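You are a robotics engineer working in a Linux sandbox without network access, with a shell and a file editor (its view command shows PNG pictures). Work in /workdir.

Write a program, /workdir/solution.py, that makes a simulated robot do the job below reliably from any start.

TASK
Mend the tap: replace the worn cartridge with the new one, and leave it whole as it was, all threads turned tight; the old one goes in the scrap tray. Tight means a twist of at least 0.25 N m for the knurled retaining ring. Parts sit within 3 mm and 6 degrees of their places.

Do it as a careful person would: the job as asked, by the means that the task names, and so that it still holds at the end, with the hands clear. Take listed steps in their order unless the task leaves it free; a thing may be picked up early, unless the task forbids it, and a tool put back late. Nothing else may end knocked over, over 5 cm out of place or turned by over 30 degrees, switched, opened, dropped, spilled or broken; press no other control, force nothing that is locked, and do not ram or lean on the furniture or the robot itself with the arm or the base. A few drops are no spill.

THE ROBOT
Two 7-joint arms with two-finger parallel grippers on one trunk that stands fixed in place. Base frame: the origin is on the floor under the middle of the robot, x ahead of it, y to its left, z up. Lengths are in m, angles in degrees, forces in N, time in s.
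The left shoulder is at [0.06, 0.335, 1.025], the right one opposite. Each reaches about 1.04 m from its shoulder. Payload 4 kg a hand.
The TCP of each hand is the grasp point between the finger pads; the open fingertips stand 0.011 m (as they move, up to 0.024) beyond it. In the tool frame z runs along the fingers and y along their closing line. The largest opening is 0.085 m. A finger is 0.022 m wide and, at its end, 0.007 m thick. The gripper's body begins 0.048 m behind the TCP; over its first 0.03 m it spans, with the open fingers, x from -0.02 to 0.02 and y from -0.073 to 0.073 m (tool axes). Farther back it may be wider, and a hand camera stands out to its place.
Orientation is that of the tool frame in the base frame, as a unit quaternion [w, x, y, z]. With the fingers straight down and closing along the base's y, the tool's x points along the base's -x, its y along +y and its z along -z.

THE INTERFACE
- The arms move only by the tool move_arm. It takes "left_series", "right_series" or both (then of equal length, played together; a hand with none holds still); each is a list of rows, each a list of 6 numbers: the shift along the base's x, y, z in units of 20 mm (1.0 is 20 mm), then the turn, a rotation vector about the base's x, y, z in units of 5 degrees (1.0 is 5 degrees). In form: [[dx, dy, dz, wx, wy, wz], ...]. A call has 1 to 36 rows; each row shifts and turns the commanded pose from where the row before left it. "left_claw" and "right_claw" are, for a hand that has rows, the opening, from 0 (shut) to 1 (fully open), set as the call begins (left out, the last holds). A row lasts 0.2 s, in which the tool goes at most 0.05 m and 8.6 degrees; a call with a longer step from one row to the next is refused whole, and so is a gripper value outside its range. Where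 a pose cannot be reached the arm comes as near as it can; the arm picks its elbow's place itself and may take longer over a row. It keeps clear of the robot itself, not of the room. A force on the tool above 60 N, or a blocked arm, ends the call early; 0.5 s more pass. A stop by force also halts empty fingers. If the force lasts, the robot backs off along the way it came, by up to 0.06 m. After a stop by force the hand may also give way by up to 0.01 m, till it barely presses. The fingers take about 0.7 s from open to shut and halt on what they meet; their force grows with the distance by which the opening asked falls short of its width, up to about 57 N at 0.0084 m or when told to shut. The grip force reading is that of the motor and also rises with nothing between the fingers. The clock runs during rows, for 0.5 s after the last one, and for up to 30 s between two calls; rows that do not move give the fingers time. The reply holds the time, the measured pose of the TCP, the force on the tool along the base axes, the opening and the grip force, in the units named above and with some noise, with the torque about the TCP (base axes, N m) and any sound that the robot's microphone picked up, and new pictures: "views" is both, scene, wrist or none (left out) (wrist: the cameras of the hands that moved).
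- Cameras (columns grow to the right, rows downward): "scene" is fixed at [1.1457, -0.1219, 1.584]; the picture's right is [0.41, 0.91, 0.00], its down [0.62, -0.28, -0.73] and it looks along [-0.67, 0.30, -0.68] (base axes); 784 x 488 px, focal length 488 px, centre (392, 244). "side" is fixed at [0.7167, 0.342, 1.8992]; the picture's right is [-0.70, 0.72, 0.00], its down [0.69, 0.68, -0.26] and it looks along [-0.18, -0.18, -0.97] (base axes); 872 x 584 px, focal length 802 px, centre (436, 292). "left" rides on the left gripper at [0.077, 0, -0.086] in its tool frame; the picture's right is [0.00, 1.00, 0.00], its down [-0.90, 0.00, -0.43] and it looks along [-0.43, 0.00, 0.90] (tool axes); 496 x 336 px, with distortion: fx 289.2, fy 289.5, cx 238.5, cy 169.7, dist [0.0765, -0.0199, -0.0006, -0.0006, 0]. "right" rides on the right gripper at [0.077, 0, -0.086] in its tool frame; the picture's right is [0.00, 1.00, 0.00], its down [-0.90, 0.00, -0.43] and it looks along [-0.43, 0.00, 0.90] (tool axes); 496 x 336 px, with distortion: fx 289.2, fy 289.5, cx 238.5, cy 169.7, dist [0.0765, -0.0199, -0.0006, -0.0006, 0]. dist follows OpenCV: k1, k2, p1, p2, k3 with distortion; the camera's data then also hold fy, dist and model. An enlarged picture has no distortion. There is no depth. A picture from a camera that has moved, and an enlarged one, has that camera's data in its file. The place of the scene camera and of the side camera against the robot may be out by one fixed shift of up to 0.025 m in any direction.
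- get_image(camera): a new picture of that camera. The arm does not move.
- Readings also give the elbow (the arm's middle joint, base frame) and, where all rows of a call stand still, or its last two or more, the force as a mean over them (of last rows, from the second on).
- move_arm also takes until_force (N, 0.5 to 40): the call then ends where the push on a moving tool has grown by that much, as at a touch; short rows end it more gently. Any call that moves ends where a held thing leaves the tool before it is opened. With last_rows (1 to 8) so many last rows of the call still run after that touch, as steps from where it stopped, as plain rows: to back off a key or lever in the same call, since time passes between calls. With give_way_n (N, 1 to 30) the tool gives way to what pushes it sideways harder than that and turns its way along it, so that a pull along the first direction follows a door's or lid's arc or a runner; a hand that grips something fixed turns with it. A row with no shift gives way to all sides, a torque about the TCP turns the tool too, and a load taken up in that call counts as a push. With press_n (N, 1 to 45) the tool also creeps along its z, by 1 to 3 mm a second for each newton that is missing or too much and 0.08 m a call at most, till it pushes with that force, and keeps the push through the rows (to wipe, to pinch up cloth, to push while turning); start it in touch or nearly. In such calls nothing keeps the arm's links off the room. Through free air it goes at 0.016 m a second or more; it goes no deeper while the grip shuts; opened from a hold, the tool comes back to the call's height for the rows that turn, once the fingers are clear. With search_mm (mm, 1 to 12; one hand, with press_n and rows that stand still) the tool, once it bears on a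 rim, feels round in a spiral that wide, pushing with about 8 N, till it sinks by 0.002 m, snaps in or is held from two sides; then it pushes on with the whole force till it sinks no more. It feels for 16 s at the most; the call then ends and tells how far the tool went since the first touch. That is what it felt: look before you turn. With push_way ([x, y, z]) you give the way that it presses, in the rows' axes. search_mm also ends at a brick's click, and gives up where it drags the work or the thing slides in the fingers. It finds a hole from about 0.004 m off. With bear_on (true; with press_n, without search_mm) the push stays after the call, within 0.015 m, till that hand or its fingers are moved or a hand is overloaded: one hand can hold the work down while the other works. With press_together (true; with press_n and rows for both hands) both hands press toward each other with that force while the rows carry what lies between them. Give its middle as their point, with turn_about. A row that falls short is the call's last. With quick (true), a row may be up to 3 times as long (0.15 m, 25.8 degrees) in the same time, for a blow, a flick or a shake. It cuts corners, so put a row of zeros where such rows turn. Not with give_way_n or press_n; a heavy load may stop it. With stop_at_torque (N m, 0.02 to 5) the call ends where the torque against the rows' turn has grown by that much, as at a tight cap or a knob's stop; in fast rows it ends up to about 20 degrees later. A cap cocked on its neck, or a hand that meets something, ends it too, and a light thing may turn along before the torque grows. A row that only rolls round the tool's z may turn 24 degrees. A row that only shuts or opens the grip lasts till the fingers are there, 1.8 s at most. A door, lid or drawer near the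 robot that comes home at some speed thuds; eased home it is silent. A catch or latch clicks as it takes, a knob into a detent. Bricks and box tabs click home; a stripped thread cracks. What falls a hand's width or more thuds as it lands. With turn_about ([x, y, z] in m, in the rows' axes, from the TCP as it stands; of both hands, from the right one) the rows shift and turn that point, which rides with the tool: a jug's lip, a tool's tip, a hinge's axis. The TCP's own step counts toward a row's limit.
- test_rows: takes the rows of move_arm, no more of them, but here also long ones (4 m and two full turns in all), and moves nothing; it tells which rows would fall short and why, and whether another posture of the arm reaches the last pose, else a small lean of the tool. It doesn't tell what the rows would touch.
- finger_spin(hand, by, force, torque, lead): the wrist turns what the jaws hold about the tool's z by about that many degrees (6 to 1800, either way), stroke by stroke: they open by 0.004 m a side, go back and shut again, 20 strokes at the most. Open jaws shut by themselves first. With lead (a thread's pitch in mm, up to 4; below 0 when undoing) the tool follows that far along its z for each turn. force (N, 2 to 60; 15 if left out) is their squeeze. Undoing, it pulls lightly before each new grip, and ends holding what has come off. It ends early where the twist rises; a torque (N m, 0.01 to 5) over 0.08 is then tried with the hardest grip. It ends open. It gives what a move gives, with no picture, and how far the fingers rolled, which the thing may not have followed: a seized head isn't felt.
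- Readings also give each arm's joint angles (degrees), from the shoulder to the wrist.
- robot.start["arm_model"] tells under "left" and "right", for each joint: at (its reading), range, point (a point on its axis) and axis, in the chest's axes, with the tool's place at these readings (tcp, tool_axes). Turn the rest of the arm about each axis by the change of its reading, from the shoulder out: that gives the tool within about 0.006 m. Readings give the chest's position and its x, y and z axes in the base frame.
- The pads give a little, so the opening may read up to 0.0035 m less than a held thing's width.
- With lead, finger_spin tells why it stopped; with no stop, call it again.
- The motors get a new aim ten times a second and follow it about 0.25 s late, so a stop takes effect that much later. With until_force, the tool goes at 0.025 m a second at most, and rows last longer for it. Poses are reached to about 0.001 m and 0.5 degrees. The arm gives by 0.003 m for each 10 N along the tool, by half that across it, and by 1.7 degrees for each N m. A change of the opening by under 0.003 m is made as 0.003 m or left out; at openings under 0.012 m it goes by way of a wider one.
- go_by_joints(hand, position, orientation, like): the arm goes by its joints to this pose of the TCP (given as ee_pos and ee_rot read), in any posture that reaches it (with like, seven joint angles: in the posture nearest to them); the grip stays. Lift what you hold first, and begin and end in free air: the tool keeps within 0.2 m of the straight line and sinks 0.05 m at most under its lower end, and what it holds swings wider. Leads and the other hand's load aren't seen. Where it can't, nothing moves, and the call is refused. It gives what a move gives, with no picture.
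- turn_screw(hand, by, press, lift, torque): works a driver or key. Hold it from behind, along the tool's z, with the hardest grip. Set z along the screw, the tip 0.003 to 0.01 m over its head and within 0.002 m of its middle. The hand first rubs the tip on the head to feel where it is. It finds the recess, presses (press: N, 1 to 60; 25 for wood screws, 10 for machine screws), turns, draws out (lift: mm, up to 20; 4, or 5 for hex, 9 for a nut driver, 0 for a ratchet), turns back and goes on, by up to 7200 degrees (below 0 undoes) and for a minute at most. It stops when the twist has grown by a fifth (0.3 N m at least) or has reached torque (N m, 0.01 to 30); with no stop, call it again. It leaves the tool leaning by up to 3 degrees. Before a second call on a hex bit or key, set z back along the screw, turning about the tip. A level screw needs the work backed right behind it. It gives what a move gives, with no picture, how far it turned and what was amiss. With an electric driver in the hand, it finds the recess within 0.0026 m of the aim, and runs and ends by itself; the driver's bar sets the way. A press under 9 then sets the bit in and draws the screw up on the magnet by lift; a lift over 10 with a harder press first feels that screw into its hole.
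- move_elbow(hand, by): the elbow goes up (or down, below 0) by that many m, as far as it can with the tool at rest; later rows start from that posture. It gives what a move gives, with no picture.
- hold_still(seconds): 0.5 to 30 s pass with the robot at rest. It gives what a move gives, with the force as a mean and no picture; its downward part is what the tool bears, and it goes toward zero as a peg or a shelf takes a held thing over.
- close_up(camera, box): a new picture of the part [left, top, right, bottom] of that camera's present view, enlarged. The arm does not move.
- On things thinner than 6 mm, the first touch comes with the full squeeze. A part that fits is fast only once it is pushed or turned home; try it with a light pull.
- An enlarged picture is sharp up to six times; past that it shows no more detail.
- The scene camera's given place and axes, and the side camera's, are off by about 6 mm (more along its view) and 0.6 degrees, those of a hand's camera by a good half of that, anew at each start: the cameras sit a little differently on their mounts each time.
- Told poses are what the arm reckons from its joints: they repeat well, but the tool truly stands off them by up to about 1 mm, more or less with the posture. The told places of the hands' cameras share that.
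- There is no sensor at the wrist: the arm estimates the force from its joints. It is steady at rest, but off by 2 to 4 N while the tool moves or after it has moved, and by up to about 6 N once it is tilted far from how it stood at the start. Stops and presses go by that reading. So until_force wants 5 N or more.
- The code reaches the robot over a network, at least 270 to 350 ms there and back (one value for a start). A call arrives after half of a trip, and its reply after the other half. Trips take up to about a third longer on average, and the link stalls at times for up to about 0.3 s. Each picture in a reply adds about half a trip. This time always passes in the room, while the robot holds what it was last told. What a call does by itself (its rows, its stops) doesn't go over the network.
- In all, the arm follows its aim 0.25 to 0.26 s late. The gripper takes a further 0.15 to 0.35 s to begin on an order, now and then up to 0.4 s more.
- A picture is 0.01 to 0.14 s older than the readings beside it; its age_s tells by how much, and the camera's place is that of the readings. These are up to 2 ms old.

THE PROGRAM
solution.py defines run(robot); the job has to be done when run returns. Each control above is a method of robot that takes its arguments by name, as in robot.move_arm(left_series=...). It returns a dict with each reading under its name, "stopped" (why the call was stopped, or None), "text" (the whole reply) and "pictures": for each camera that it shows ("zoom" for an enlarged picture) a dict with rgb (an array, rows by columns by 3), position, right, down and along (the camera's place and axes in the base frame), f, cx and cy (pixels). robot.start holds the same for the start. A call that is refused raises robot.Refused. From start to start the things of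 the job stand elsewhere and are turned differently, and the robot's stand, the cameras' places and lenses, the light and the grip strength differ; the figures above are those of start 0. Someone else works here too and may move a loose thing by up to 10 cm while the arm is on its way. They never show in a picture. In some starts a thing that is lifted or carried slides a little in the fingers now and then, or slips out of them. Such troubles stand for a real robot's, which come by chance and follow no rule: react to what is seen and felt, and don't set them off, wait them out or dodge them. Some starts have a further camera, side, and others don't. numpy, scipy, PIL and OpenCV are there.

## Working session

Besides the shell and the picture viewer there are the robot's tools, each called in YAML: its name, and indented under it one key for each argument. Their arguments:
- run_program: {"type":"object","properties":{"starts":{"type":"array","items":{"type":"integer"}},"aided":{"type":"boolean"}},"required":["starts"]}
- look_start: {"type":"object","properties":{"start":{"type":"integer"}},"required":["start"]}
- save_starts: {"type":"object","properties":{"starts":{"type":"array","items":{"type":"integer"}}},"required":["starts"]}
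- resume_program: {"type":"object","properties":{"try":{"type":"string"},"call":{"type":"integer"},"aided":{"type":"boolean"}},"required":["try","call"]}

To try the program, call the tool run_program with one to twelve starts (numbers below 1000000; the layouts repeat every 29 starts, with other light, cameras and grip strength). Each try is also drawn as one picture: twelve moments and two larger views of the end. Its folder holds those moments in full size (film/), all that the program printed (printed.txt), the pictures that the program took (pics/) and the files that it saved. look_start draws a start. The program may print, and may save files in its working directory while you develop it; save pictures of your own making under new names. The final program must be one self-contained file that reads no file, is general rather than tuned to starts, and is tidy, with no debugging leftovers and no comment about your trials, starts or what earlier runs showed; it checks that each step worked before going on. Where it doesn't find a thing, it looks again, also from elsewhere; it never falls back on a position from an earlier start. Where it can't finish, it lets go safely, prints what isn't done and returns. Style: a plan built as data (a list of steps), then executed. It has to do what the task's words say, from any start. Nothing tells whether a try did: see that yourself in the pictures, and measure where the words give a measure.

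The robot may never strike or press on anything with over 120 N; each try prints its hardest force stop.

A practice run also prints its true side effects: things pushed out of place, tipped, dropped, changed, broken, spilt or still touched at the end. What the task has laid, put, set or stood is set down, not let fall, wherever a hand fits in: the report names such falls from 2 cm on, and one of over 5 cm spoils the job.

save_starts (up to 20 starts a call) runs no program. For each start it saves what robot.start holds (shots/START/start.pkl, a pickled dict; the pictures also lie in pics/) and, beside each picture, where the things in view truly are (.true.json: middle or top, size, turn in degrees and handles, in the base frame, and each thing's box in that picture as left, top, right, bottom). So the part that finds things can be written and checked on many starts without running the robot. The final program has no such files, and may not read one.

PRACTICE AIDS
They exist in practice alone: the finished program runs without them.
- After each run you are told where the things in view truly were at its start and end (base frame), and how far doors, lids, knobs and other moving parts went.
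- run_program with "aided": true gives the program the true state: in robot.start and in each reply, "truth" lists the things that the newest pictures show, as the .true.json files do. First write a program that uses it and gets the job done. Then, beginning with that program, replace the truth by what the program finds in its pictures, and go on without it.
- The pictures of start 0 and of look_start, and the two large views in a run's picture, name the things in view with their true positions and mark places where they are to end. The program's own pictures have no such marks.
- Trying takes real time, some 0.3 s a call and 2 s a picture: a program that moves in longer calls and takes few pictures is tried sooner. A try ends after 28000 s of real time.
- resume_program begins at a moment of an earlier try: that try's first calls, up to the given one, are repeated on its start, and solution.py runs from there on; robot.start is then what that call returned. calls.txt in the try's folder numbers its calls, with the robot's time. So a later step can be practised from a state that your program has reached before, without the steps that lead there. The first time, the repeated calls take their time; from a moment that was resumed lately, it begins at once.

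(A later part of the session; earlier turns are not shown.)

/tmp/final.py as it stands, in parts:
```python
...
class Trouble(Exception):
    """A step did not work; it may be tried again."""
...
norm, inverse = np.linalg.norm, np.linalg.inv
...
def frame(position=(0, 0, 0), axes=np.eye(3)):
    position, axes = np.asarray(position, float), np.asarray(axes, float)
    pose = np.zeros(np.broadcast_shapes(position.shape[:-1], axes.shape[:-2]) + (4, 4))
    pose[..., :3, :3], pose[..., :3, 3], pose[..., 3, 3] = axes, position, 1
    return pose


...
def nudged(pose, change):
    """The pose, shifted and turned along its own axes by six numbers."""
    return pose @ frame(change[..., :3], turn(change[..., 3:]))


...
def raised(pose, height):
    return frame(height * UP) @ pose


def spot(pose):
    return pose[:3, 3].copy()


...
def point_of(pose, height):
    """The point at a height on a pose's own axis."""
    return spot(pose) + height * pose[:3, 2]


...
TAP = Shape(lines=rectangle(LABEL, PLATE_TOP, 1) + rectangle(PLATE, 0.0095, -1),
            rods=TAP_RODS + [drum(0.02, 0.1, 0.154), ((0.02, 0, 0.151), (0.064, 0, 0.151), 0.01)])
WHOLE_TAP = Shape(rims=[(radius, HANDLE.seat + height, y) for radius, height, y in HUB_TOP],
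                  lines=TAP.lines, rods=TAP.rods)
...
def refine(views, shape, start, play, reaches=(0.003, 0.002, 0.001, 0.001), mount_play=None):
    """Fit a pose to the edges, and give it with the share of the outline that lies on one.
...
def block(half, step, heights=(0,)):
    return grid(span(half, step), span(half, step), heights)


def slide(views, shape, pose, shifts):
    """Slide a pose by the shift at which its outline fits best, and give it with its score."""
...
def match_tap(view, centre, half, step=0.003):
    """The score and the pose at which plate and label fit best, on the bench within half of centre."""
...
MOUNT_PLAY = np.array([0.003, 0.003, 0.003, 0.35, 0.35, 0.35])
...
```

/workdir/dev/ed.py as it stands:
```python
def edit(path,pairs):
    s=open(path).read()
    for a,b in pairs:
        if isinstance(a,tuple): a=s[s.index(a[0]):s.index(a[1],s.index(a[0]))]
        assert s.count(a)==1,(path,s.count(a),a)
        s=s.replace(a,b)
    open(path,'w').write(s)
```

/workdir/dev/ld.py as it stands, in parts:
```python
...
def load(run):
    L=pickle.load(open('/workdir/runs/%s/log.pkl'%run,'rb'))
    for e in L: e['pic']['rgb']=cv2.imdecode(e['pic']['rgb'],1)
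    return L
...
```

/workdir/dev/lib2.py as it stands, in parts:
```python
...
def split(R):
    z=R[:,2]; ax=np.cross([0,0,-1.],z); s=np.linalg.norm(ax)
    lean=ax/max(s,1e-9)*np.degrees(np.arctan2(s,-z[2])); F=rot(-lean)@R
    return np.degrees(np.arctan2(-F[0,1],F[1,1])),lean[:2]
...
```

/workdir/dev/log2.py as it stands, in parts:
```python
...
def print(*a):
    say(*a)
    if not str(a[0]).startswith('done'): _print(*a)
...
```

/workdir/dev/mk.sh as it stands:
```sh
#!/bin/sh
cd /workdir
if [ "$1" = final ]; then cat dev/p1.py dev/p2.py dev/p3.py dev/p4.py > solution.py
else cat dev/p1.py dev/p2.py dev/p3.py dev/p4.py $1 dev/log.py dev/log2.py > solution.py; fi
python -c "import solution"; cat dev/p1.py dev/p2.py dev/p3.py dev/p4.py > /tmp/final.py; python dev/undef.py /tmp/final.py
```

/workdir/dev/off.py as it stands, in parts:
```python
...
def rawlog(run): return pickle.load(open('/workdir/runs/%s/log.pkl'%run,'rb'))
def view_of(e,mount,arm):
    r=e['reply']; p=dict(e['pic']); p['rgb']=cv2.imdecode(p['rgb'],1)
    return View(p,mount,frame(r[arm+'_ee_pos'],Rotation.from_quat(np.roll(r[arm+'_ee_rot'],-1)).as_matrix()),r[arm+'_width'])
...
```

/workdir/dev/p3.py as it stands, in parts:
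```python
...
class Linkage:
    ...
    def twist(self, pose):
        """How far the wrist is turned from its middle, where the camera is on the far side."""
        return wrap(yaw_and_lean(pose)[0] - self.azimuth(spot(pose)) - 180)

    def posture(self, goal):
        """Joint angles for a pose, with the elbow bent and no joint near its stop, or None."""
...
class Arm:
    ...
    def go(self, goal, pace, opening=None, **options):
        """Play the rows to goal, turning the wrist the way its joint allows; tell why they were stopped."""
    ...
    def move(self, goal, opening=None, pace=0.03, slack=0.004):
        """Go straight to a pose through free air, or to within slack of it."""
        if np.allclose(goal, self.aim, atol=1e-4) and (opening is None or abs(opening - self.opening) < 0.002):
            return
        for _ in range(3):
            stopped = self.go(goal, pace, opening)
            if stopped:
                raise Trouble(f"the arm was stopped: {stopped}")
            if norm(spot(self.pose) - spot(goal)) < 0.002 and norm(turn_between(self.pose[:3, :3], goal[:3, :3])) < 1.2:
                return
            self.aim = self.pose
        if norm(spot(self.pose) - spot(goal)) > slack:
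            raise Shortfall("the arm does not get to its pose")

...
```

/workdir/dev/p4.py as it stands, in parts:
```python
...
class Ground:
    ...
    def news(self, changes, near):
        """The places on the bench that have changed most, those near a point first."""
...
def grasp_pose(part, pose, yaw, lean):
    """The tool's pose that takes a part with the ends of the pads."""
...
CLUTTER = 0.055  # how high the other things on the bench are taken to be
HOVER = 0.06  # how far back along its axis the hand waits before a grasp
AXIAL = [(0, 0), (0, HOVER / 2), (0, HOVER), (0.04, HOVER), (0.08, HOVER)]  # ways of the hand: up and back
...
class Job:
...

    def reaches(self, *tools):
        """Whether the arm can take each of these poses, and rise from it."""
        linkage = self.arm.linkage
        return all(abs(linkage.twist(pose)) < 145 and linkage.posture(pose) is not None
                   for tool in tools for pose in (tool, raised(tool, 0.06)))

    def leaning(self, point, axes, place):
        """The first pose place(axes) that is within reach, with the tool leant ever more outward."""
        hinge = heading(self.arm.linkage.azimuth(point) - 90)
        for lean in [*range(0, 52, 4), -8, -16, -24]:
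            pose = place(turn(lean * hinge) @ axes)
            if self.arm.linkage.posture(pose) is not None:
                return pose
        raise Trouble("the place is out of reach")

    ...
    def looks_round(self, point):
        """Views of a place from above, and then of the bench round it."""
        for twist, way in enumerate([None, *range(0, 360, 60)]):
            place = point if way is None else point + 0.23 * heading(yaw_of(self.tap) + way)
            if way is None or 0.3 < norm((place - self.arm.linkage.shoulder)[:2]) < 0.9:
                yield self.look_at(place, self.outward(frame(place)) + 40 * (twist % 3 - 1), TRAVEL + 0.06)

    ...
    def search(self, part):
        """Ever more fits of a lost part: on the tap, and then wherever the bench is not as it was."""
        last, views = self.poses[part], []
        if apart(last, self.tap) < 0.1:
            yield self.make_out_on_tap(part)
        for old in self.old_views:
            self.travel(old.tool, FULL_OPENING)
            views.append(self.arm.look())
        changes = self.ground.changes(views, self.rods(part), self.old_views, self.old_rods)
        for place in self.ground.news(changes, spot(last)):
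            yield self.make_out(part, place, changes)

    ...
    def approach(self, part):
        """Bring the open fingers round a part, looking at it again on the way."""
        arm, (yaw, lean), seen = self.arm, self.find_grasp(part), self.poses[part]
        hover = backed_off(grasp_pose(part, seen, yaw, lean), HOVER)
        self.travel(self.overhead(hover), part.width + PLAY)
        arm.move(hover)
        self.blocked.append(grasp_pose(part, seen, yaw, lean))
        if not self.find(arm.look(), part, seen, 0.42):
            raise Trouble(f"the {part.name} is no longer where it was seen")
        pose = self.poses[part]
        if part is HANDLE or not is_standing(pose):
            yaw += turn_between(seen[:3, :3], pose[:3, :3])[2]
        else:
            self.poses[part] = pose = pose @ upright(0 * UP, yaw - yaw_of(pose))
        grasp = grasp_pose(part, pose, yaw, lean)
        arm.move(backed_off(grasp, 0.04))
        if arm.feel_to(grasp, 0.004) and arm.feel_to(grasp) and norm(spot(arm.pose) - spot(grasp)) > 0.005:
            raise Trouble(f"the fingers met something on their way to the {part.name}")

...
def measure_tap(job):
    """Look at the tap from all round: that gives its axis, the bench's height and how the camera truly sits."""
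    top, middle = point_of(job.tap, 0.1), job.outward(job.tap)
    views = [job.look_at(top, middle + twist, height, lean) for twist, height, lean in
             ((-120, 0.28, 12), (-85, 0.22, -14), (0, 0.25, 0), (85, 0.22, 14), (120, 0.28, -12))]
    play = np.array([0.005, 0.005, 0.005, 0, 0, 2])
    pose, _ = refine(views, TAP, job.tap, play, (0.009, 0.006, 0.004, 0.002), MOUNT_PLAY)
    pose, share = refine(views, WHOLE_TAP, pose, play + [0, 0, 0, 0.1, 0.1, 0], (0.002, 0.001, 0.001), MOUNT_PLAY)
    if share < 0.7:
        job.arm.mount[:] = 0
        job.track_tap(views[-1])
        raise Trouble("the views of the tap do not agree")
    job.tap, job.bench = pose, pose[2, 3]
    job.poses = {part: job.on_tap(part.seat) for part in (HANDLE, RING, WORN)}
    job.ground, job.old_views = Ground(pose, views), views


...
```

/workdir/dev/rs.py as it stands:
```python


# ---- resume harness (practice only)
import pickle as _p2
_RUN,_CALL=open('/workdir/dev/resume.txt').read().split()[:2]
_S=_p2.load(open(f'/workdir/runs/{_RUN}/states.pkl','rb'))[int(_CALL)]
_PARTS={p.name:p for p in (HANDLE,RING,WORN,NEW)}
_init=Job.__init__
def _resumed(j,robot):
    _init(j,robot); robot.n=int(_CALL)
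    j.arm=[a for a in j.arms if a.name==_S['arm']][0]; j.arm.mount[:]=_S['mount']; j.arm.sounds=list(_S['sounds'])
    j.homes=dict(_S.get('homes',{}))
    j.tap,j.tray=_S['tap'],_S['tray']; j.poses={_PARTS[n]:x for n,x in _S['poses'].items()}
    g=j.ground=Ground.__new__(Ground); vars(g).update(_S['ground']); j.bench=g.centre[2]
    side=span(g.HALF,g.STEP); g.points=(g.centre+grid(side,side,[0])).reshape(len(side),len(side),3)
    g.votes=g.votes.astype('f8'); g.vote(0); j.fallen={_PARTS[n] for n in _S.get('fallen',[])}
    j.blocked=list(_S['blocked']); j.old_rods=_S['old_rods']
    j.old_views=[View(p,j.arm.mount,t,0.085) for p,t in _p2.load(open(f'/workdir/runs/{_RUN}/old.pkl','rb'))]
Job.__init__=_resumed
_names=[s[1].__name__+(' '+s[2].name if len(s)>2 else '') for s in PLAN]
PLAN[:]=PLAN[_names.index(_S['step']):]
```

```bash
cd /workdir/dev; python - <<'E'
from ed import edit
edit('p3.py',[
('''        """Go straight to a pose through free air, or to within slack of it."""
        if np.allclose(goal, self.aim, atol=1e-4) and (opening is None or abs(opening - self.opening) < 0.002):
            return
        for _ in range(3):
            stopped = self.go(goal, pace, opening)
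            if stopped:
''','''        """Go straight to a pose through free air, or to within slack of it. If something is in the way, go back."""
        start = self.aim
        if np.allclose(goal, start, atol=1e-4) and (opening is None or abs(opening - self.opening) < 0.002):
            return
        for _ in range(3):
            stopped = self.go(goal, pace, opening)
            if stopped:
                self.go(start, pace)
'''),
])
edit('p4.py',[
('''HOVER = 0.06  #''','''DEPTH = 0.32  # how far behind the tap hand and wrist may go: farther back, things on the wall overhang the bench
WRIST = 0.31  # how far behind the TCP the wrist is
HOVER = 0.06  #'''),
('''    def reaches(self, *tools):
        """Whether the arm can take each of these poses, and rise from it."""
        linkage = self.arm.linkage
        return all(abs(linkage.twist(pose)) < 145 and linkage.posture(pose) is not None
                   for tool in tools for pose in (tool, raised(tool, 0.06)))
''','''    def is_clear_of_wall(self, point):
        if self.tap is None:
            return True
        across = self.tap[:3, 1]
        return (point - spot(self.tap)) @ across * np.sign(spot(self.tap) @ across) < DEPTH

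    def can_take(self, tool):
        return (self.is_clear_of_wall(spot(tool)) and self.is_clear_of_wall(point_of(tool, -WRIST))
                and self.arm.linkage.posture(tool) is not None)

    def reaches(self, *tools):
        """Whether the arm can take each of these poses, and rise from it."""
        return all(abs(self.arm.linkage.twist(pose)) < 145 and self.can_take(pose)
                   for tool in tools for pose in (tool, raised(tool, 0.06)))
'''),
('''            if self.arm.linkage.posture(pose) is not None:
                return pose
        raise Trouble("the place is out of reach")''','''            if self.can_take(pose):
                return pose
        raise Trouble("the place is out of reach")'''),
('''            if way is None or 0.3 < norm((place - self.arm.linkage.shoulder)[:2]) < 0.9:
''','''            if way is None or 0.3 < norm((place - self.arm.linkage.shoulder)[:2]) < 0.9 and self.is_clear_of_wall(place):
'''),
('''        for place in self.ground.news(changes, spot(last)):
''','''        for place in filter(self.is_clear_of_wall, self.ground.news(changes, spot(last))):
'''),
('''        arm.move(hover)
        self.blocked.append(grasp_pose(part, seen, yaw, lean))
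''','''        self.blocked.append(grasp_pose(part, seen, yaw, lean))
        arm.move(hover)
'''),
])
E
cd ..; sh dev/mk.sh | tail -3; cat dev/off.py; head -30 runs/038_start75/trace.txt | cut -c1-220
```

```text
unused globals ['run']
unused methods []
long lines [1131]
"""offline replay of logged searches"""
import sys,pickle,time,importlib.util,os; sys.path[:0]=['/workdir/dev']
from ld import *
os.makedirs("/tmp/f%d"%os.getpid()); os.system("cd /workdir; cat dev/p1.py dev/p2.py dev/p3.py dev/p4.py > /tmp/f%d/final.py"%os.getpid())
sys.path.insert(0,"/tmp/f%d"%os.getpid()); import final as F; from final import *
PARTS={p.name:p for p in (HANDLE,RING,WORN,NEW)}
NM={'handle':'mixer handle','ring':'knurled retaining ring','worn cartridge':'worn cartridge','new cartridge':'new cartridge'}
CEN={'handle':(0.021,0,0.017),'ring':(0,0,0.0098),'worn cartridge':(0,0,0.035),'new cartridge':(0,0,0.035)}
class Rob:
    Refused=Exception
    def __init__(s,n): s.start=pickle.load(open('/workdir/shots/0/start.pkl','rb'))
def rawlog(run): return pickle.load(open('/workdir/runs/%s/log.pkl'%run,'rb'))
def view_of(e,mount,arm):
    r=e['reply']; p=dict(e['pic']); p['rgb']=cv2.imdecode(p['rgb'],1)
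    return View(p,mount,frame(r[arm+'_ee_pos'],Rotation.from_quat(np.roll(r[arm+'_ee_rot'],-1)).as_matrix()),r[arm+'_width'])
def job_of(s,L):
    rob=Rob(0); rob.start=dict(rob.start,**{k:v for k,v in L[0]['reply'].items()})
    j=Job(rob); j.arm=[a for a in j.arms if a.name==s['arm']][0]; j.arm.mount[:]=s['mount']
    j.tap,j.tray=s['tap'],s['tray']; j.poses={PARTS[n]:x for n,x in s['poses'].items()}; j.homes=dict(s['homes'])
    g=j.ground=Ground.__new__(Ground); vars(g).update(s['ground']); j.bench=g.centre[2]
    side=span(g.HALF,g.STEP); g.points=(g.centre+grid(side,side,[0])).reshape(len(side),len(side),3)
    g.votes=g.votes.astype('f8'); g.vote(0); j.fallen={PARTS[n] for n in s['fallen']}; j.old_rods=s['old_rods']
    def close_looks(*a):
        V=[view_of(L[s['pic']+i],j.arm.mount,s['arm']) for i in range(6)]; j.V=V
        return V[::2],V[1::2]
    j.close_looks=close_looks
    return j
def err(part,pose,truth):
    t=truth.get(NM[part.name]); return np.round((carried(pose,[CEN[part.name]])[0]-t['centre'])*1000,0).tolist(),t['tilt']
def draw(view,shape,pose,col=(0,255,0),im=None):
    im=view.rgb.astype(np.uint8).copy() if im is None else im
    pts=seen_outline(view,shape,pose)[0]
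    for p in view.project(carried(pose,pts)): cv2.circle(im,(int(round(p[0])),int(round(p[1]))),1,col,-1)
    return im
def replay(run,k,L=None,S=None):
    L=L or rawlog(run); S=S or pickle.load(open(f'/workdir/runs/{run}/searches.pkl','rb')); s=S[k]; j=job_of(s,L); part=PARTS[s['part']]
    C=[]; t=time.time()
    sc,pose=j.make_out(part,s['place'],s['changes'].astype('f4')) if s['kind']=='make_out' else j.make_out_on_tap(part)
    print(run,k,s['kind'][9:],part.name,'%.2f (was %.2f) tilt %.0f'%(sc,s['result'][0],tilt_of(pose)),*err(part,pose,s['truth']),'%.0fs'%(time.time()-t),C,flush=True)
    return j,part,pose,sc
if __name__=='__main__':
    ims=[];lab=[]
    for a in sys.argv[1:]:
        run,ks=a.split(':'); L=rawlog(run); S=pickle.load(open(f'/workdir/runs/{run}/searches.pkl','rb'))
        for k in (range(len(S)) if ks=='' else map(int,ks.split(','))):
            j,part,pose,sc=replay(run,k,L,S)
            ims+=[draw(v,j.shape_of(part,pose),pose) for v in j.V[1::2]]; lab+=['%s %d %.2f'%(run,k,sc),'','']
    mont(ims,3 if len(ims)<13 else 6,'/tmp/v/m.png',lab,W=496 if len(ims)<13 else 320,H=336 if len(ims)<13 else 217)
# STEP find_tap after call 0
1 t12 go_by_joi  -> [0.2998, 0.5002, 1.2401] y-55.3 l19.8 F[0.3, -0.8, -1.3] Tz-0.05 w0.0851 g0 j3 19 
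2 t24 go_by_joi  -> [0.2998, -0.4998, 1.2403] y55.3 l20.1 F[-1.0, -0.8, -0.2] Tz-0.07 w0.0851 g0 j3 13 
3 get_image scene [pic 4]
4 get_image left [pic 5]
5 get_image right [pic 6]
6 t33 go_by_joi  -> [0.5665, 0.0874, 1.1598] y154.0 l4.2 F[-0.3, -1.7, -0.1] Tz0.06 w0.0851 g0 j3 -2 
7 get_image left [pic 7]
# done: find the tap
# STEP measure_tap after call 7
8 t38 move_arm series=[46.9, 16.5, -27.4, -7.4, -5.8, -120.1] claw=1.0 -> [0.6129, 0.1037, 1.1327] y33.5 l10.2 F[0.3, -0.6, 0.0] Tz-0.06 w0.0851 g0 j3 -23 
9 get_image left [pic 8]
10 t40 move_arm series=[-19.6, -60.3, -60.0, 22.6, -8.7, 35.6] claw=1.0 -> [0.5929, 0.0428, 1.0728] y69.1 l14.4 F[1.1, 0.1, -1.1] Tz0.09 w0.0851 g0 j3 -8 
11 get_image left [pic 9]
12 t44 move_arm series=[10.6, 28.0, 30.0, -16.7, -4.7, 84.2] claw=1.0 -> [0.6045, 0.0711, 1.1021] y154.0 l0.2 F[1.0, -0.4, -0.7] Tz0.08 w0.0851 g0 j3 -2 
13 get_image left [pic 10]
14 t48 move_arm series=[-15.3, -25.7, -30.0, 6.7, -16.0, 84.2] claw=1.0 -> [0.5887, 0.0459, 1.0728] y-121.0 l14.0 F[1.6, -2.6, -0.1] Tz0.09 w0.0851 g0 j3 17 
15 get_image left [pic 11]
16 t51 move_arm series=[12.6, 63.8, 60.0, -26.4, 6.3, 33.8] claw=1.0 -> [0.6013, 0.1095, 1.1335] y-85.8 l12.4 F[-0.7, -0.3, -1.3] Tz0.08 w0.0851 g0 j3 15 
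17 get_image left [pic 12]
# tap True [0.5895, 0.0792, 0.9624] 90.0
# tap True [0.5895, 0.0792, 0.9624] 90.0
# mount [0.0, 0.0, 0.0, 0.0, 0.0, 0.0] tap [0.5895, 0.0792, 0.9644] tilt 0.00 [0.595, 0.07, 0.962]
# measure the tap: the views of the tap do not agree
# STEP recover after call 17
18 t54 move_arm series=[0.0, 0.0, 0.0, 0.0, 0.0, 0.0] claw=1.0 -> [0.6013, 0.1094, 1.1331] y-85.8 l12.4 F[-0.6, -0.1, -1.3] Tz0.06 w0.0851 g0 j3 15 
# STEP measure_tap after call 18
19 t61 move_arm series=[-2.9, 2.0, -1.1, -1.2, -43.1, -236.4] claw=1.0 -> [0.5984, 0.1126, 1.1326] y33.5 l10.7 F[1.2, -0.9, 0.3] Tz-0.03 w0.0851 g0 j3 -25 
20 get_image left [pic 13]
21 t64 move_arm series=[-19.5, -60.3, -60.0, 22.6, -8.7, 35.6] claw=1.0 -> [0.5784, 0.0522, 1.0733] y69.4 l13.6 F[0.7, -1.9, -1.5] Tz0.04 w0.0851 g0 j3 -7 
```

```bash
cd /workdir; grep -n "^class View" -A50 dev/p2.py | head -64; grep -n "^def match_tap" -A32 dev/p2.py; grep -n "^def find_edges" -A26 dev/p2.py;  grep -n "^def slide" -A24 dev/p2.py; grep -h "^# mount" runs/03[1-8]*/trace.txt | cut -c1-120
```

```text
149:class View:
150-    """A picture with its camera. mount is the live correction of a hand camera's told pose."""
151-
152-    def __init__(self, picture, mount=np.zeros(6), tool=None, opening=0.0):
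153-        self.picture, self.mount, self.tool = picture, mount, tool
154-        self.rgb = picture["rgb"].astype(np.float32)
155-        self.told = frame(picture["position"], np.column_stack([picture[k] for k in ("right", "down", "along")]))
156-        self.smooth = cv2.GaussianBlur(np.sqrt(self.rgb + 4) * 16, (0, 0), 0.8)
157-        self.clear = np.pad(np.ones(np.subtract(self.rgb.shape[:2], 2), np.float32), 1)
158-        if tool is not None:
159-            for side, block in itertools.product((-1, 1), finger_blocks(opening)):
160-                self.blank(carried(tool, grid(*block) * [1, side, 1]))
161-
162-    def blank(self, corners):
163-        """Leave out what lies behind a thing with these corners."""
164-        cv2.fillConvexPoly(self.clear, cv2.convexHull(self.project(corners).round().astype(np.int32)), 0)
165-
166-    @property
167-    def pose(self):
168-        return nudged(self.told, self.mount)
169-
170-    def shows(self, points):
171-        return sample(self.clear, self.project(np.atleast_2d(points))) > 0.99
172-
173-    @functools.cached_property
174-    def grain(self):
175-        """The direction of the edge at each pixel, as a vector of twice its angle, short where it is faint."""
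176-        soft = cv2.GaussianBlur(self.smooth, (0, 0), 0.7)
177-        across, down = (cv2.Sobel(soft, cv2.CV_32F, *order) / 8 for order in ((1, 0), (0, 1)))
178-        xx, yy, xy = (across * across).mean(2), (down * down).mean(2), (across * down).mean(2)
179-        return np.dstack([xx - yy, 2 * xy]) * (self.clear / (xx + yy + 12))[..., None]
180-
181-    @functools.cached_property
182-    def streaks(self):
183-        """A layer for each direction: how clearly an edge runs that way within about a millimetre of each pixel."""
184-        reach, layers = max(1, round(self.picture["f"] / 300)), []
185-        for way in heading(np.arange(WAYS) * 360 / WAYS):
186-            layer = np.maximum(self.grain @ way[:2], 0) ** 2 / (norm(self.grain, axis=2) + 1e-6)
187-            layer = cv2.dilate(cv2.GaussianBlur(np.float32(layer), (0, 0), 0.8), disc(2 * reach + 1))
188-            layers.append(cv2.GaussianBlur(layer, (0, 0), reach / 2))
189-        return (layers - np.mean(layers, 0) / 2) * self.clear
190-
191-    def project(self, points):
192-        pose, lens = self.pose, self.picture
193-        x, y, depth = np.moveaxis((points - pose[:3, 3]) @ pose[:3, :3], -1, 0)
194-        x, y = x / np.maximum(depth, 0.005), y / np.maximum(depth, 0.005)
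195-        if lens.get("dist") is not None:
196-            k1, k2, p1, p2, k3 = lens["dist"]
197-            r2 = np.minimum(x * x + y * y, 2.0)
198-            gain = 1 + r2 * (k1 + r2 * (k2 + r2 * k3))
199-            x, y = (x * gain + 2 * p1 * x * y + p2 * (r2 + 2 * x * x),
356:def match_tap(view, centre, half, step=0.003):
357-    """The score and the pose at which plate and label fit best, on the bench within half of centre."""
358-    margin = round(0.125 / step)
359-    points, rgb, known = view.from_above(centre + PLATE_TOP * UP, half + margin * step, step)
360-    level = cv2.GaussianBlur(np.log(rgb[..., 0] + 10), (0, 0), 0.9)
361-    slope = np.dstack(np.gradient(level)) * cv2.erode(known.astype(np.float32), np.ones((5, 5)))[..., None]
362-    slope /= norm(slope, axis=2, keepdims=True) + 0.05
363-    edges, tangents, signs = Shape(lines=TAP.lines).outline(UP)
364-    fits = []
365-    for yaw in range(0, 360, 5):
366-        template = np.zeros((2 * margin + 1, 2 * margin + 1, 2), np.float32)
367-        cells = np.round(edges @ turn(yaw * UP).T / step).astype(int) + margin
368-        np.add.at(template, (cells[:, 0], cells[:, 1]), (signs[:, None] * tangents @ turn((yaw + 90) * UP).T)[:, :2])
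369-        scores = cv2.matchTemplate(slope, template, cv2.TM_CCORR) / len(edges)
370-        row, column = np.unravel_index(scores.argmax(), scores.shape)
371-        fits.append((scores.max(), upright(points[row + margin, column + margin] - PLATE_TOP * UP, yaw)))
372-    return best(fits)
373-
374-
375-def is_red(rgb):
376-    return rgb[..., 0] > 1.7 * rgb[..., 1:].max(-1) + 8
377-
378-
379-def is_blue(rgb):
380-    return rgb[..., 2] > np.maximum(1.5 * rgb[..., 0], 1.2 * rgb[..., 1]) + 6
381-
382-
383-def patches(view, colour, centre, half, shorter, longer, step=0.002):
384-    """Poses of the patches of a colour, level with centre, whose sides lie within the given ranges."""
385-    points, rgb, known = view.from_above(centre, half, step)
386-    mask = cv2.morphologyEx((colour(rgb) & known).astype(np.uint8), cv2.MORPH_CLOSE, np.ones((4, 4)))
387-    mask = cv2.morphologyEx(mask, cv2.MORPH_OPEN, np.ones((5, 5)))
388-    found = []
246:def find_edges(view, shape, pose, reach):
247-    """For each outline point in sight: the point, the edge found within reach of it, its normal and weight."""
248-    points, tangents, signs = seen_outline(view, shape, pose)
249-    pixels, normals = view.normals(carried(pose, points), tangents @ pose[:3, :3].T)
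250-    reach = max(reach * view.scale(spot(pose)), 2.0)
251-    steps = span(reach + 1, 0.5)
252-    probes = pixels[:, None] + steps[:, None] * normals[:, None]
253-    sideways = normals[:, None, ::-1] * [1, -1]
254-    profile = sum(sample(view.smooth, probes + k * sideways) for k in (-1, 0, 1)) / 3
255-    slope = np.gradient(profile, 0.5, axis=1)
256-    strength = np.where(signs[:, None] == 0, norm(slope, axis=2) / 1.73, signs[:, None] * slope.mean(2))
257-    before, middle, after = strength[:, :-2], strength[:, 1:-1], strength[:, 2:]
258-    peaks = (middle > before) & (middle >= after) & (middle > 1.5)
259-    worth = peaks * np.sqrt(np.abs(middle)) * np.exp(-(steps[1:-1] / reach) ** 2)
260-    rows, peak = np.arange(len(points)), worth.argmax(1)
261-    before, middle, after = before[rows, peak], middle[rows, peak], after[rows, peak]
262-    shift = steps[1:-1][peak] + 0.25 * (after - before) / np.maximum(2 * middle - before - after, 1e-6)
263-    found = worth[rows, peak] > 0
264-    weight = found * np.abs(middle) / (np.abs(middle) + 4)
265-    keep = sample(view.clear, probes[:, np.abs(steps) <= 2]).min(1) > 0.99
266-    return points[keep], (pixels + (found * shift)[:, None] * normals)[keep], normals[keep], weight[keep]
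267-
268-
269-def misses(view, pose, edges):
270-    points, pixels, normals, _ = edges
271-    return ((view.project(carried(pose, points)) - pixels) * normals).sum(1)
272-
321:def slide(views, shape, pose, shifts):
322-    """Slide a pose by the shift at which its outline fits best, and give it with its score."""
323-    found = shown = 0
324-    for view in views:
325-        points, tangents, _ = seen_outline(view, shape, pose)
326-        points = carried(pose, points[::2])
327-        pixels, normals = view.normals(points, tangents[::2] @ pose[:3, :3].T)
328-        moves = view.project(points.mean(0) + shifts) - view.project(points.mean(0))
329-        columns, rows = (np.clip(np.int32(pixels[:, k] + 0.5) + np.int32(moves[:, None, k].round()), 0, size - 1)
330-                         for k, size in enumerate(view.clear.shape[::-1]))
331-        ways = np.int32(np.round(bearing(normals) * WAYS / 180)) % WAYS
332-        found += view.streaks[ways, rows, columns].sum(1)
333-        shown += (view.clear[rows, columns].sum(1) + len(points)) / 2
334-    scores = found / shown
335-    return scores.max(), frame(shifts[scores.argmax()]) @ pose
336-
337-
338-def merit(views, shape, start, play, reaches):
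339-    """Fit a pose, and rate it by both the place and the direction of the edges."""
340-    pose, _ = refine(views, shape, start, np.array(play), reaches)
341-    pose = best_of(views, shape, pose @ upright(0 * UP, span(6 * abs(pose[2, 2]), 0.5)))[1]
342-    pose, share = refine(views, shape, pose, np.array(play), (0.0005,))
343-    return (share + best_of(views, shape, pose[None])[0]) / 2, pose
344-
345-
# mount [0.73, 1.06, -1.91, -0.15, -0.2, 0.08] tap [0.6442, -0.2304, 0.9623] tilt 0.02 [0.645, -0.23, 0.962]
# mount [1.57, -0.34, 0.95, 0.16, 0.06, -0.33] tap [0.6448, 0.3203, 0.9606] tilt 0.08 [0.645, 0.32, 0.962]
# mount [-2.05, 0.6, 1.78, 0.28, -0.18, -0.09] tap [0.5949, 0.2699, 0.9617] tilt 0.17 [0.595, 0.27, 0.962]
# mount [0.75, 1.02, -1.87, -0.16, -0.2, 0.08] tap [0.6443, -0.2304, 0.9623] tilt 0.02 [0.645, -0.23, 0.962]
# mount [2.78, 0.05, -6.13, -0.2, 0.19, 0.18] tap [0.5455, -0.1806, 0.9629] tilt 0.07 [0.545, -0.18, 0.962]
# mount [2.18, -2.01, 3.4, 0.2, 0.13, -0.52] tap [0.5952, 0.1697, 0.9607] tilt 0.05 [0.595, 0.17, 0.962]
# mount [-3.78, 1.04, -2.44, 0.23, -0.03, 0.08] tap [0.5945, -0.2305, 0.9627] tilt 0.06 [0.595, -0.23, 0.962]
# mount [-0.63, 3.79, 1.1, -0.02, -0.15, -0.14] tap [0.6115, 0.1249, 0.9606] tilt 0.03 [0.612, 0.124, 0.962]
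# mount [-0.96, -4.72, -0.71, -0.45, 0.08, 0.07] tap [0.5829, 0.3292, 0.9615] tilt 0.11 [0.583, 0.329, 0.962]
# mount [-0.06, -0.56, -1.06, -0.2, -0.06, -0.18] tap [0.5443, 0.2201, 0.9609] tilt 0.06 [0.545, 0.22, 0.962]
# mount [-0.03, 2.62, -4.41, -0.08, -0.23, 0.43] tap [0.5411, -0.0876, 0.9633] tilt 0.08 [0.541, -0.088, 0.962]
# mount [2.35, -0.66, -5.58, 0.25, 0.43, 0.08] tap [0.6108, 0.0524, 0.9611] tilt 0.15 [0.612, 0.053, 0.962]
# mount [0.77, 0.9, -1.57, -0.49, 0.24, -0.1] tap [0.6116, 0.0512, 0.9612] tilt 0.16 [0.612, 0.053, 0.962]
# mount [-1.09, -1.08, -4.7, 0.06, -0.03, 0.21] tap [0.5461, 0.1198, 0.9612] tilt 0.32 [0.545, 0.12, 0.962]
# mount [0.74, 2.32, -5.05, -0.03, -0.53, 0.25] tap [0.5951, 0.271, 0.9608] tilt 0.08 [0.595, 0.27, 0.962]
# mount [0.11, 3.43, -5.32, 0.0, 0.07, 0.11] tap [0.6108, 0.1243, 0.9603] tilt 0.23 [0.612, 0.124, 0.962]
# mount [2.93, 4.93, -0.08, -0.08, -0.26, 0.63] tap [0.5448, 0.2205, 0.961] tilt 0.05 [0.545, 0.22, 0.962]
# mount [-0.51, 3.77, -1.39, -0.06, -0.08, 0.21] tap [0.6437, -0.2284, 0.9627] tilt 0.06 [0.645, -0.23, 0.962]
# mount [2.43, 1.12, -1.61, 0.17, 0.27, 0.08] tap [0.5444, -0.1807, 0.9636] tilt 0.09 [0.545, -0.18, 0.962]
# mount [0.07, 1.27, 2.36, -0.0, -0.01, -0.25] tap [0.5949, 0.1705, 0.9608] tilt 0.02 [0.595, 0.17, 0.962]
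# mount [-0.78, 3.71, 1.0, -0.05, -0.07, -0.31] tap [0.6115, 0.1249, 0.9607] tilt 0.04 [0.612, 0.124, 0.962]
# mount [-1.94, 1.43, -2.65, -0.11, 0.12, -0.66] tap [0.5427, -0.0188, 0.9633] tilt 0.17 [0.541, -0.018, 0.962]
# mount [-2.2, 0.62, -1.45, -0.13, -0.1, -0.07] tap [0.6453, 0.3195, 0.9618] tilt 0.18 [0.645, 0.32, 0.962]
# mount [0.52, -0.12, -5.47, -0.23, 0.02, -0.26] tap [0.6108, 0.1234, 0.9616] tilt 0.14 [0.612, 0.124, 0.962]
# mount [0.0, 0.0, 0.0, 0.0, 0.0, 0.0] tap [0.5895, 0.0792, 0.9644] tilt 0.00 [0.595, 0.07, 0.962]
# mount [3.78, 2.99, 5.13, -0.4, 0.22, 0.03] tap [0.5951, 0.07, 0.9613] tilt 0.09 [0.595, 0.07, 0.962]
# mount [0.95, 4.13, -3.0, 0.08, 0.04, -0.04] tap [0.5448, 0.2205, 0.9615] tilt 0.10 [0.545, 0.22, 0.962]
# mount [-0.65, 0.05, -4.5, 0.21, -0.21, -0.13] tap [0.5962, -0.131, 0.9634] tilt 0.13 [0.595, -0.13, 0.962]
# mount [0.71, -0.17, -4.71, -0.19, -0.23, -0.01] tap [0.5945, 0.2711, 0.9616] tilt 0.05 [0.595, 0.27, 0.962]
# mount [1.08, 0.43, -4.13, 0.08, 0.03, -0.15] tap [0.6113, 0.124, 0.9605] tilt 0.10 [0.612, 0.124, 0.962]
# mount [-2.96, 0.3, 1.86, 0.18, 0.4, -0.55] tap [0.5446, 0.2206, 0.9619] tilt 0.09 [0.545, 0.22, 0.962]
```

```bash
cd /workdir; cat > dev/mt.py <<'E'
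"""offline: measure_tap with synthetic mount errors"""
import sys; sys.path[:0]=['/workdir/dev']
from off import *
import glob, collections
rg=np.random.default_rng(int(sys.argv[1])); stats=collections.Counter()
def variant(name,views,tap):
    play=np.array([0.005,0.005,0.005,0,0,2]); views[0].mount[:]=0
    reaches=(0.009,0.006,0.004,0.002)
    if 'w' in name: reaches=(0.016,0.012,0.009,0.006,0.004,0.002)
    if 'm' in name:
        tap=frame(np.mean([spot(slide([v],TAP,tap,block(0.024,0.001))[1]) for v in views],0),tap[:3,:3])
    if 'M' in name:
        tap=frame(np.mean([spot(match_tap(v,spot(tap),0.03)[1]) for v in views],0),tap[:3,:3])
    pose,_=refine(views,TAP,tap,play,reaches,MOUNT_PLAY)
    return refine(views,WHOLE_TAP,pose,play+[0,0,0,0.1,0.1,0],(0.002,0.001,0.001),MOUNT_PLAY)
runs=sorted(glob.glob('/workdir/runs/03[1-48]_*/log.pkl'))[int(sys.argv[1])%2::2]
for f in runs:
    run=f.split('/')[-2]; L=rawlog(run)[:20]
    ft=[e for e in L if e['tag']=='find_tap']; mt=[e for e in L if e['tag']=='measure_tap'][:5]
    if len(mt)<5: continue
    arm=mt[0]['cam']; true=np.array(mt[2]['truth']['knurled retaining ring']['centre'])
    m0=next(iter(pickle.load(open(f'/workdir/runs/{run}/states.pkl','rb')).values()))['mount']
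    out=[]
    for k in range(2):
        d=rg.normal(size=3); r=rg.normal(size=3)
        err=np.r_[d/norm(d)*0.009,r/norm(r)*0.9]
        mount=np.zeros(6); V=[]
        for e in [ft[-1]]+mt:
            v=view_of(e,mount,arm); v.told=nudged(nudged(v.told,m0),err); V.append(v)
        g=np.r_[true[:2],0.85]
        tap,sh=refine(V[:1],TAP,match_tap(V[0],g,0.06)[1],np.array([0.01,0.01,0.01,0,0,3]),(0.008,0.005,0.003,0.002))
        o='(%.0f)'%(1000*norm(spot(tap)-g))
        for name in sys.argv[2:]:
            pose,share=variant(name,V[1:],tap); e=1000*norm(point_of(pose,0.112)-true)
            ok=share>=0.7; stats[name,'ok' if ok and e<3 else 'WRONG' if ok else 'fail']+=1
            o+=' %s %.2f/%.1f'%(name,share,e)
        out.append(o)
    print(run,' | '.join(out),flush=True)
print(stats)
E
(timeout 560 python dev/mt.py 0 o w wM > /tmp/mt0.txt 2>&1 &) ; timeout 560 python dev/mt.py 1 o w wM > /tmp/mt1.txt 2>&1; sleep 5; cat /tmp/mt0.txt /tmp/mt1.txt
```

```text
031_start38 (8) o 0.93/0.9 w 0.93/0.9 wM 0.93/0.9 | (13) o 0.49/10.5 w 0.93/0.9 wM 0.93/0.9
032_start35 (13) o 0.30/25.1 w 0.94/0.3 wM 0.94/0.3 | (4) o 0.94/0.3 w 0.94/0.3 wM 0.94/0.3
032_start39 (11) o 0.92/1.2 w 0.92/1.2 wM 0.92/1.2 | (9) o 0.42/8.3 w 0.92/1.2 wM 0.92/1.2
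032_start42 (10) o 0.90/1.0 w 0.90/1.0 wM 0.90/1.0 | (14) o 0.47/14.7 w 0.90/1.0 wM 0.90/1.0
033_start58 (13) o 0.34/18.8 w 0.95/0.6 wM 0.95/0.6 | (14) o 0.38/21.1 w 0.43/26.8 wM 0.95/0.5
033_start60 (7) o 0.89/1.3 w 0.89/1.3 wM 0.89/1.3 | (14) o 0.47/13.1 w 0.89/1.4 wM 0.89/1.4
033_start62 (10) o 0.89/2.0 w 0.89/2.0 wM 0.89/2.0 | (11) o 0.44/11.0 w 0.54/36.4 wM 0.90/2.0
034_start64 (10) o 0.96/1.5 w 0.96/1.5 wM 0.96/1.5 | (12) o 0.96/1.5 w 0.96/1.5 wM 0.96/1.5
034_start66 (8) o 0.89/1.1 w 0.90/1.1 wM 0.89/1.1 | (8) o 0.89/1.2 w 0.89/1.2 wM 0.89/1.2
034_start68 (10) o 0.40/34.8 w 0.90/1.9 wM 0.90/1.9 | (11) o 0.46/21.3 w 0.90/1.8 wM 0.90/1.8
038_start45 (13) o 0.50/16.8 w 0.50/16.9 wM 0.95/1.7 | (14) o 0.49/25.6 w 0.49/25.8 wM 0.95/1.7
038_start73 (9) o 0.48/11.7 w 0.95/0.7 wM 0.95/0.6 | (3) o 0.95/0.7 w 0.95/0.7 wM 0.95/0.7
038_start75 (8) o 0.95/0.9 w 0.95/0.9 wM 0.95/0.9 | (9) o 0.95/0.9 w 0.95/0.9 wM 0.95/0.9
038_start77 (12) o 0.94/2.1 w 0.94/2.1 wM 0.94/2.1 | (7) o 0.94/2.1 w 0.93/2.1 wM 0.94/2.1
038_start94 (16) o 0.27/18.0 w 0.90/1.7 wM 0.90/1.7 | (9) o 0.90/1.6 w 0.90/1.6 wM 0.90/1.6
Counter({('wM', 'ok'): 30, ('w', 'ok'): 26, ('o', 'ok'): 16, ('o', 'fail'): 14, ('w', 'fail'): 4})
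031_start44 (15) o 0.38/17.7 w 0.39/17.7 wM 0.95/1.4 | (6) o 0.95/1.4 w 0.95/1.4 wM 0.95/1.4
032_start38 (12) o 0.43/17.1 w 0.43/17.1 wM 0.93/0.9 | (3) o 0.93/0.9 w 0.93/0.9 wM 0.93/0.9
032_start40 (4) o 0.95/1.4 w 0.95/1.4 wM 0.96/1.4 | (15) o 0.43/11.6 w 0.47/29.5 wM 0.95/1.4
032_start45 (13) o 0.42/19.1 w 0.43/17.9 wM 0.94/1.7 | (10) o 0.43/18.7 w 0.94/1.7 wM 0.94/1.7
033_start59 (15) o 0.37/17.7 w 0.44/29.8 wM 0.96/1.3 | (8) o 0.96/1.4 w 0.96/1.3 wM 0.96/1.3
033_start61 (11) o 0.91/1.6 w 0.91/1.6 wM 0.92/1.6 | (11) o 0.91/1.6 w 0.91/1.6 wM 0.91/1.6
033_start63 (9) o 0.43/10.4 w 0.93/1.4 wM 0.93/1.4 | (13) o 0.93/1.4 w 0.93/1.4 wM 0.93/1.4
034_start65 (13) o 0.40/16.1 w 0.88/2.1 wM 0.88/2.1 | (11) o 0.34/11.0 w 0.88/2.1 wM 0.88/2.2
034_start67 (11) o 0.91/2.3 w 0.91/2.3 wM 0.91/2.3 | (11) o 0.91/2.2 w 0.90/2.2 wM 0.90/2.2
034_start69 (9) o 0.54/32.0 w 0.95/1.3 wM 0.95/1.3 | (9) o 0.95/1.3 w 0.95/1.3 wM 0.95/1.3
038_start72 (16) o 0.39/20.5 w 0.43/16.4 wM 0.87/2.3 | (11) o 0.37/7.3 w 0.87/2.3 wM 0.87/2.3
038_start74 (13) o 0.38/13.8 w 0.93/1.4 wM 0.93/1.4 | (14) o 0.38/17.2 w 0.38/17.0 wM 0.93/1.4
038_start76 (10) o 0.44/22.0 w 0.89/0.7 wM 0.89/0.7 | (8) o 0.89/0.7 w 0.89/0.7 wM 0.89/0.7
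038_start93 (8) o 0.95/1.3 w 0.95/1.3 wM 0.95/1.3 | (6) o 0.95/1.3 w 0.95/1.3 wM 0.95/1.3
038_start95 (10) o 0.45/13.8 w 0.92/0.7 wM 0.92/0.7 | (10) o 0.92/0.7 w 0.92/0.7 wM 0.92/0.7
Counter({('wM', 'ok'): 30, ('w', 'ok'): 23, ('o', 'fail'): 16, ('o', 'ok'): 14, ('w', 'fail'): 7})
```

```bash
cd /workdir/dev; python - <<'E'
from ed import edit
edit('p4.py',[
('''    pose, _ = refine(views, TAP, job.tap, play, (0.009, 0.006, 0.004, 0.002), MOUNT_PLAY)
''','''    pose = frame(np.mean([spot(match_tap(view, spot(job.tap), 0.03)[1]) for view in views], 0), job.tap[:3, :3])
    pose, _ = refine(views, TAP, pose, play, (0.016, 0.012, 0.009, 0.006, 0.004, 0.002), MOUNT_PLAY)
'''),
('''            if way is None or 0.3 < norm((place - self.arm.linkage.shoulder)[:2]) < 0.9 and self.is_clear_of_wall(place):
''','''            reach = norm((place - self.arm.linkage.shoulder)[:2])
            if way is None or 0.3 < reach < 0.9 and self.is_clear_of_wall(place):
'''),
])
E
cd ..; echo "038_start72 244" > dev/resume.txt; sh dev/mk.sh dev/rs.py | tail -3
```

```text
unused globals ['run']
unused methods []
long lines []
```

resume_program:
  try: "038_start72"
  call: 244
  aided: true

```text
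start 72: the program ran to its end; ended at 875 s after 137 calls; force stops 0; side effects: none; picture: runs/040_start72/film.png
truly, at the start (base frame, m): new cartridge middle [0.351, -0.044, 0.885], turned -66.0 degrees; knurled retaining ring middle [0.541, -0.018, 0.962], turned -135.0 degrees; mixer handle middle [0.556, -0.003, 0.991], turned -135.0 degrees; mixer tap scrap top [0.385, -0.187, 0.854], turned 27.0 degrees; scrap tray middle [0.385, -0.187, 0.864], turned 27.0 degrees; vice jaw middle [0.459, -0.418, 0.931], slid to 0.03 (shut 0.0, open 0.06); flat pencil middle [0.603, -0.148, 0.853], turned -127.0 degrees; vice handle middle [0.4, -0.476, 0.925], turned to 1800.0 degrees (shut 0.0, open 3600.0); mixer tap middle [0.567, 0.029, 0.912], turned -135.0 degrees; 13 amp plug fuse middle [0.665, -0.226, 0.853], turned -115.0 degrees
truly, at the end (base frame, m): new cartridge middle [0.541, -0.018, 0.963], turned -38.0 degrees; knurled retaining ring middle [0.541, -0.018, 0.962], turned -127.0 degrees; mixer handle middle [0.556, -0.003, 0.991], turned -137.0 degrees; worn cartridge middle [0.386, -0.187, 0.89], turned -144.0 degrees; mixer tap scrap top [0.385, -0.187, 0.854], turned 27.0 degrees; vice handle middle [0.4, -0.476, 0.925], turned to 1800.0 degrees (shut 0.0, open 3600.0); vice jaw middle [0.459, -0.418, 0.931], slid to 0.03 (shut 0.0, open 0.06)
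truly, parts that move: vice jaw slides from 0 (shut) to 60 (open) mm: 30 at the start, 30 to 30 on the way, 30 at the end; vice handle turns from 0 (shut) to 3600 (open) degrees: 1800 at the start, 1800 to 1800 on the way, 1800 at the end; handles drawer slides from 0 (shut) to 359 (open) mm: 0 at the start, 0 to 0 on the way, 0 at the end; appliance tester switch turns from 0 (shut) to 24 (open) degrees: -0 at the start, -0 to -0 on the way, -0 at the end; heat gun switch turns from 0 (shut) to 24 (open) degrees: -0 at the start, -0 to -0 on the way, -0 at the end; abrasives drawer slides from 0 (shut) to 359 (open) mm: 0 at the start, 0 to 0 on the way, 0 at the end; appliance test button slides from 0 (shut) to 4 (open) mm: -0 at the start, -0 to -0 on the way, -0 at the end
```

```bash
cd /workdir; cat dev/ev.sh; grep "^#" runs/040_start72/trace.txt | cut -c1-190; grep -c leant runs/0[234]*/trace.txt | grep -v ":0"
```

```text
#!/bin/sh
# events of a trace: drops, searches, choices, troubles
grep -E "^#|left the tool|REFUSED" /workdir/runs/$1/trace.txt | grep -vE "^# (done|tap True|grasp|route|mount|tray cover|STEP recover|held|STEP (find|measure|screw|tighten|press|stand))" | sed -E 's/^[0-9]+ t[0-9]+ move_arm.*-> (\[[^]]*\]).*left the tool.*/# SLIP \1/; s/\[[0-9.]+, -?[0-9.]+, [0-9.]+\] tilt/tilt/; s/^# //; s/ cartridge//g' | cut -c1-${2:-170}
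# STEP set_on handle after call 244
# tap True [0.5427, -0.019, 0.9613] 45.0
# make_out_on_tap handle at  0.30 22s [0.5423, -0.007, 0.9796] tilt 50.3 err [-172.6, 171.0, 121.5] true tilt 90 yaw err 40.5 [(0.3, 50), (0.28, 47), (0.23, 44)]
# make_out handle at [0.019, -0.236] 0.56 38s [0.7213, -0.1917, 0.87] tilt 90.3 err [1.1, -1.9, -0.6] true tilt 90 yaw err -0.6 [(0.56, 90), (0.32, 171), (0.31, 87)]
# choice handle [0.03, -0.242, 0.016] twist 80 lean 10 crowd 0.000
# pin  handle [0.55] [0.7209, -0.1915, 0.8713] tilt 90.0 err [0.7, -1.6, 0.7] true tilt 90 yaw err -0.5 
# place handle [0.017, -0.226, 0.016] tilt 90 inland 0.250 reach 0.68 room 0.062 crowd 0.000
# route 1 [[0.721, -0.196, 0.06], [0.713, -0.192, 0.06], [0.704, -0.187, 0.06]] lean 10
# find handle [0.29] [0.7069, -0.1917, 0.8715] tilt 90.0 err [1.1, -1.8, 1.0] true tilt 90 yaw err -0.3 
# choice handle [0.018, -0.226, 0.016] twist 93 lean -26 crowd 0.004
# pin  handle [0.62] [0.7061, -0.1909, 0.871] tilt 90.0 err [0.5, -1.2, 0.4] true tilt 90 yaw err -1.1 
# place handle [0.029, -0.26, 0.025] tilt 16 inland 0.218 reach 0.70 room 0.087 crowd 0.005
# route 2 [[0.696, -0.152, 0.115], [0.708, -0.162, 0.115], [0.721, -0.173, 0.115]] lean 48
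# place handle [-0.096, -0.294, 0.025] tilt 16 inland 0.146 reach 0.62 room 0.052 crowd 0.012
# route 3 [[0.721, -0.173, 0.115], [0.775, -0.222, 0.06], [0.669, -0.271, 0.085]] lean 48
# find handle [0.67] [0.6856, -0.2818, 0.8511] tilt 0.0 err [1.4, -1.7, 1.1] true tilt 0 yaw err 0.1 
# choice handle [-0.097, -0.297, 0.021] twist -90 lean 0 crowd 0.001
# pin  handle [0.69] [0.6855, -0.282, 0.851] tilt 0.0 err [1.6, -1.9, 1.0] true tilt 0 yaw err 0.8 
# route 4 [[0.685, -0.282, 0.085], [0.594, -0.07, 0.165], [0.543, -0.019, 0.165]] lean 0
# tap True [0.5425, -0.0189, 0.9613] 45.0
# held handle q 0.75 [0.5434, -0.0202, 1.0109] tilt 1.1 err [0.8, -0.5, 1.6] true tilt 1 yaw err 1.4 vs expected [-1.0, 0.5, 0.2]
# tap True [0.5428, -0.0188, 0.9613] 45.0
# find handle [0.77] [0.5426, -0.0192, 0.9757] tilt 0.0 err [0.8, -1.7, 0.7] true tilt 0 yaw err 0.6 over seat 0.4
# done: set the handle on
# STEP press_home after call 355
# tap True [0.5428, -0.0188, 0.9613] 44.9
# find handle [0.78] [0.5425, -0.0192, 0.9756] tilt 0.0 err [0.7, -1.7, 0.6] true tilt 0 yaw err 0.6 over seat 0.4
# tap True [0.5426, -0.0187, 0.9613] 45.0
# find handle [0.77] [0.542, -0.019, 0.9744] tilt 0.0 err [1.3, -1.5, 0.4] true tilt 0 yaw err 0.6 over seat -0.9
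# done: press the handle home
# STEP stand_clear after call 379
# done: take the hands clear
runs/038_start72/trace.txt:8
```

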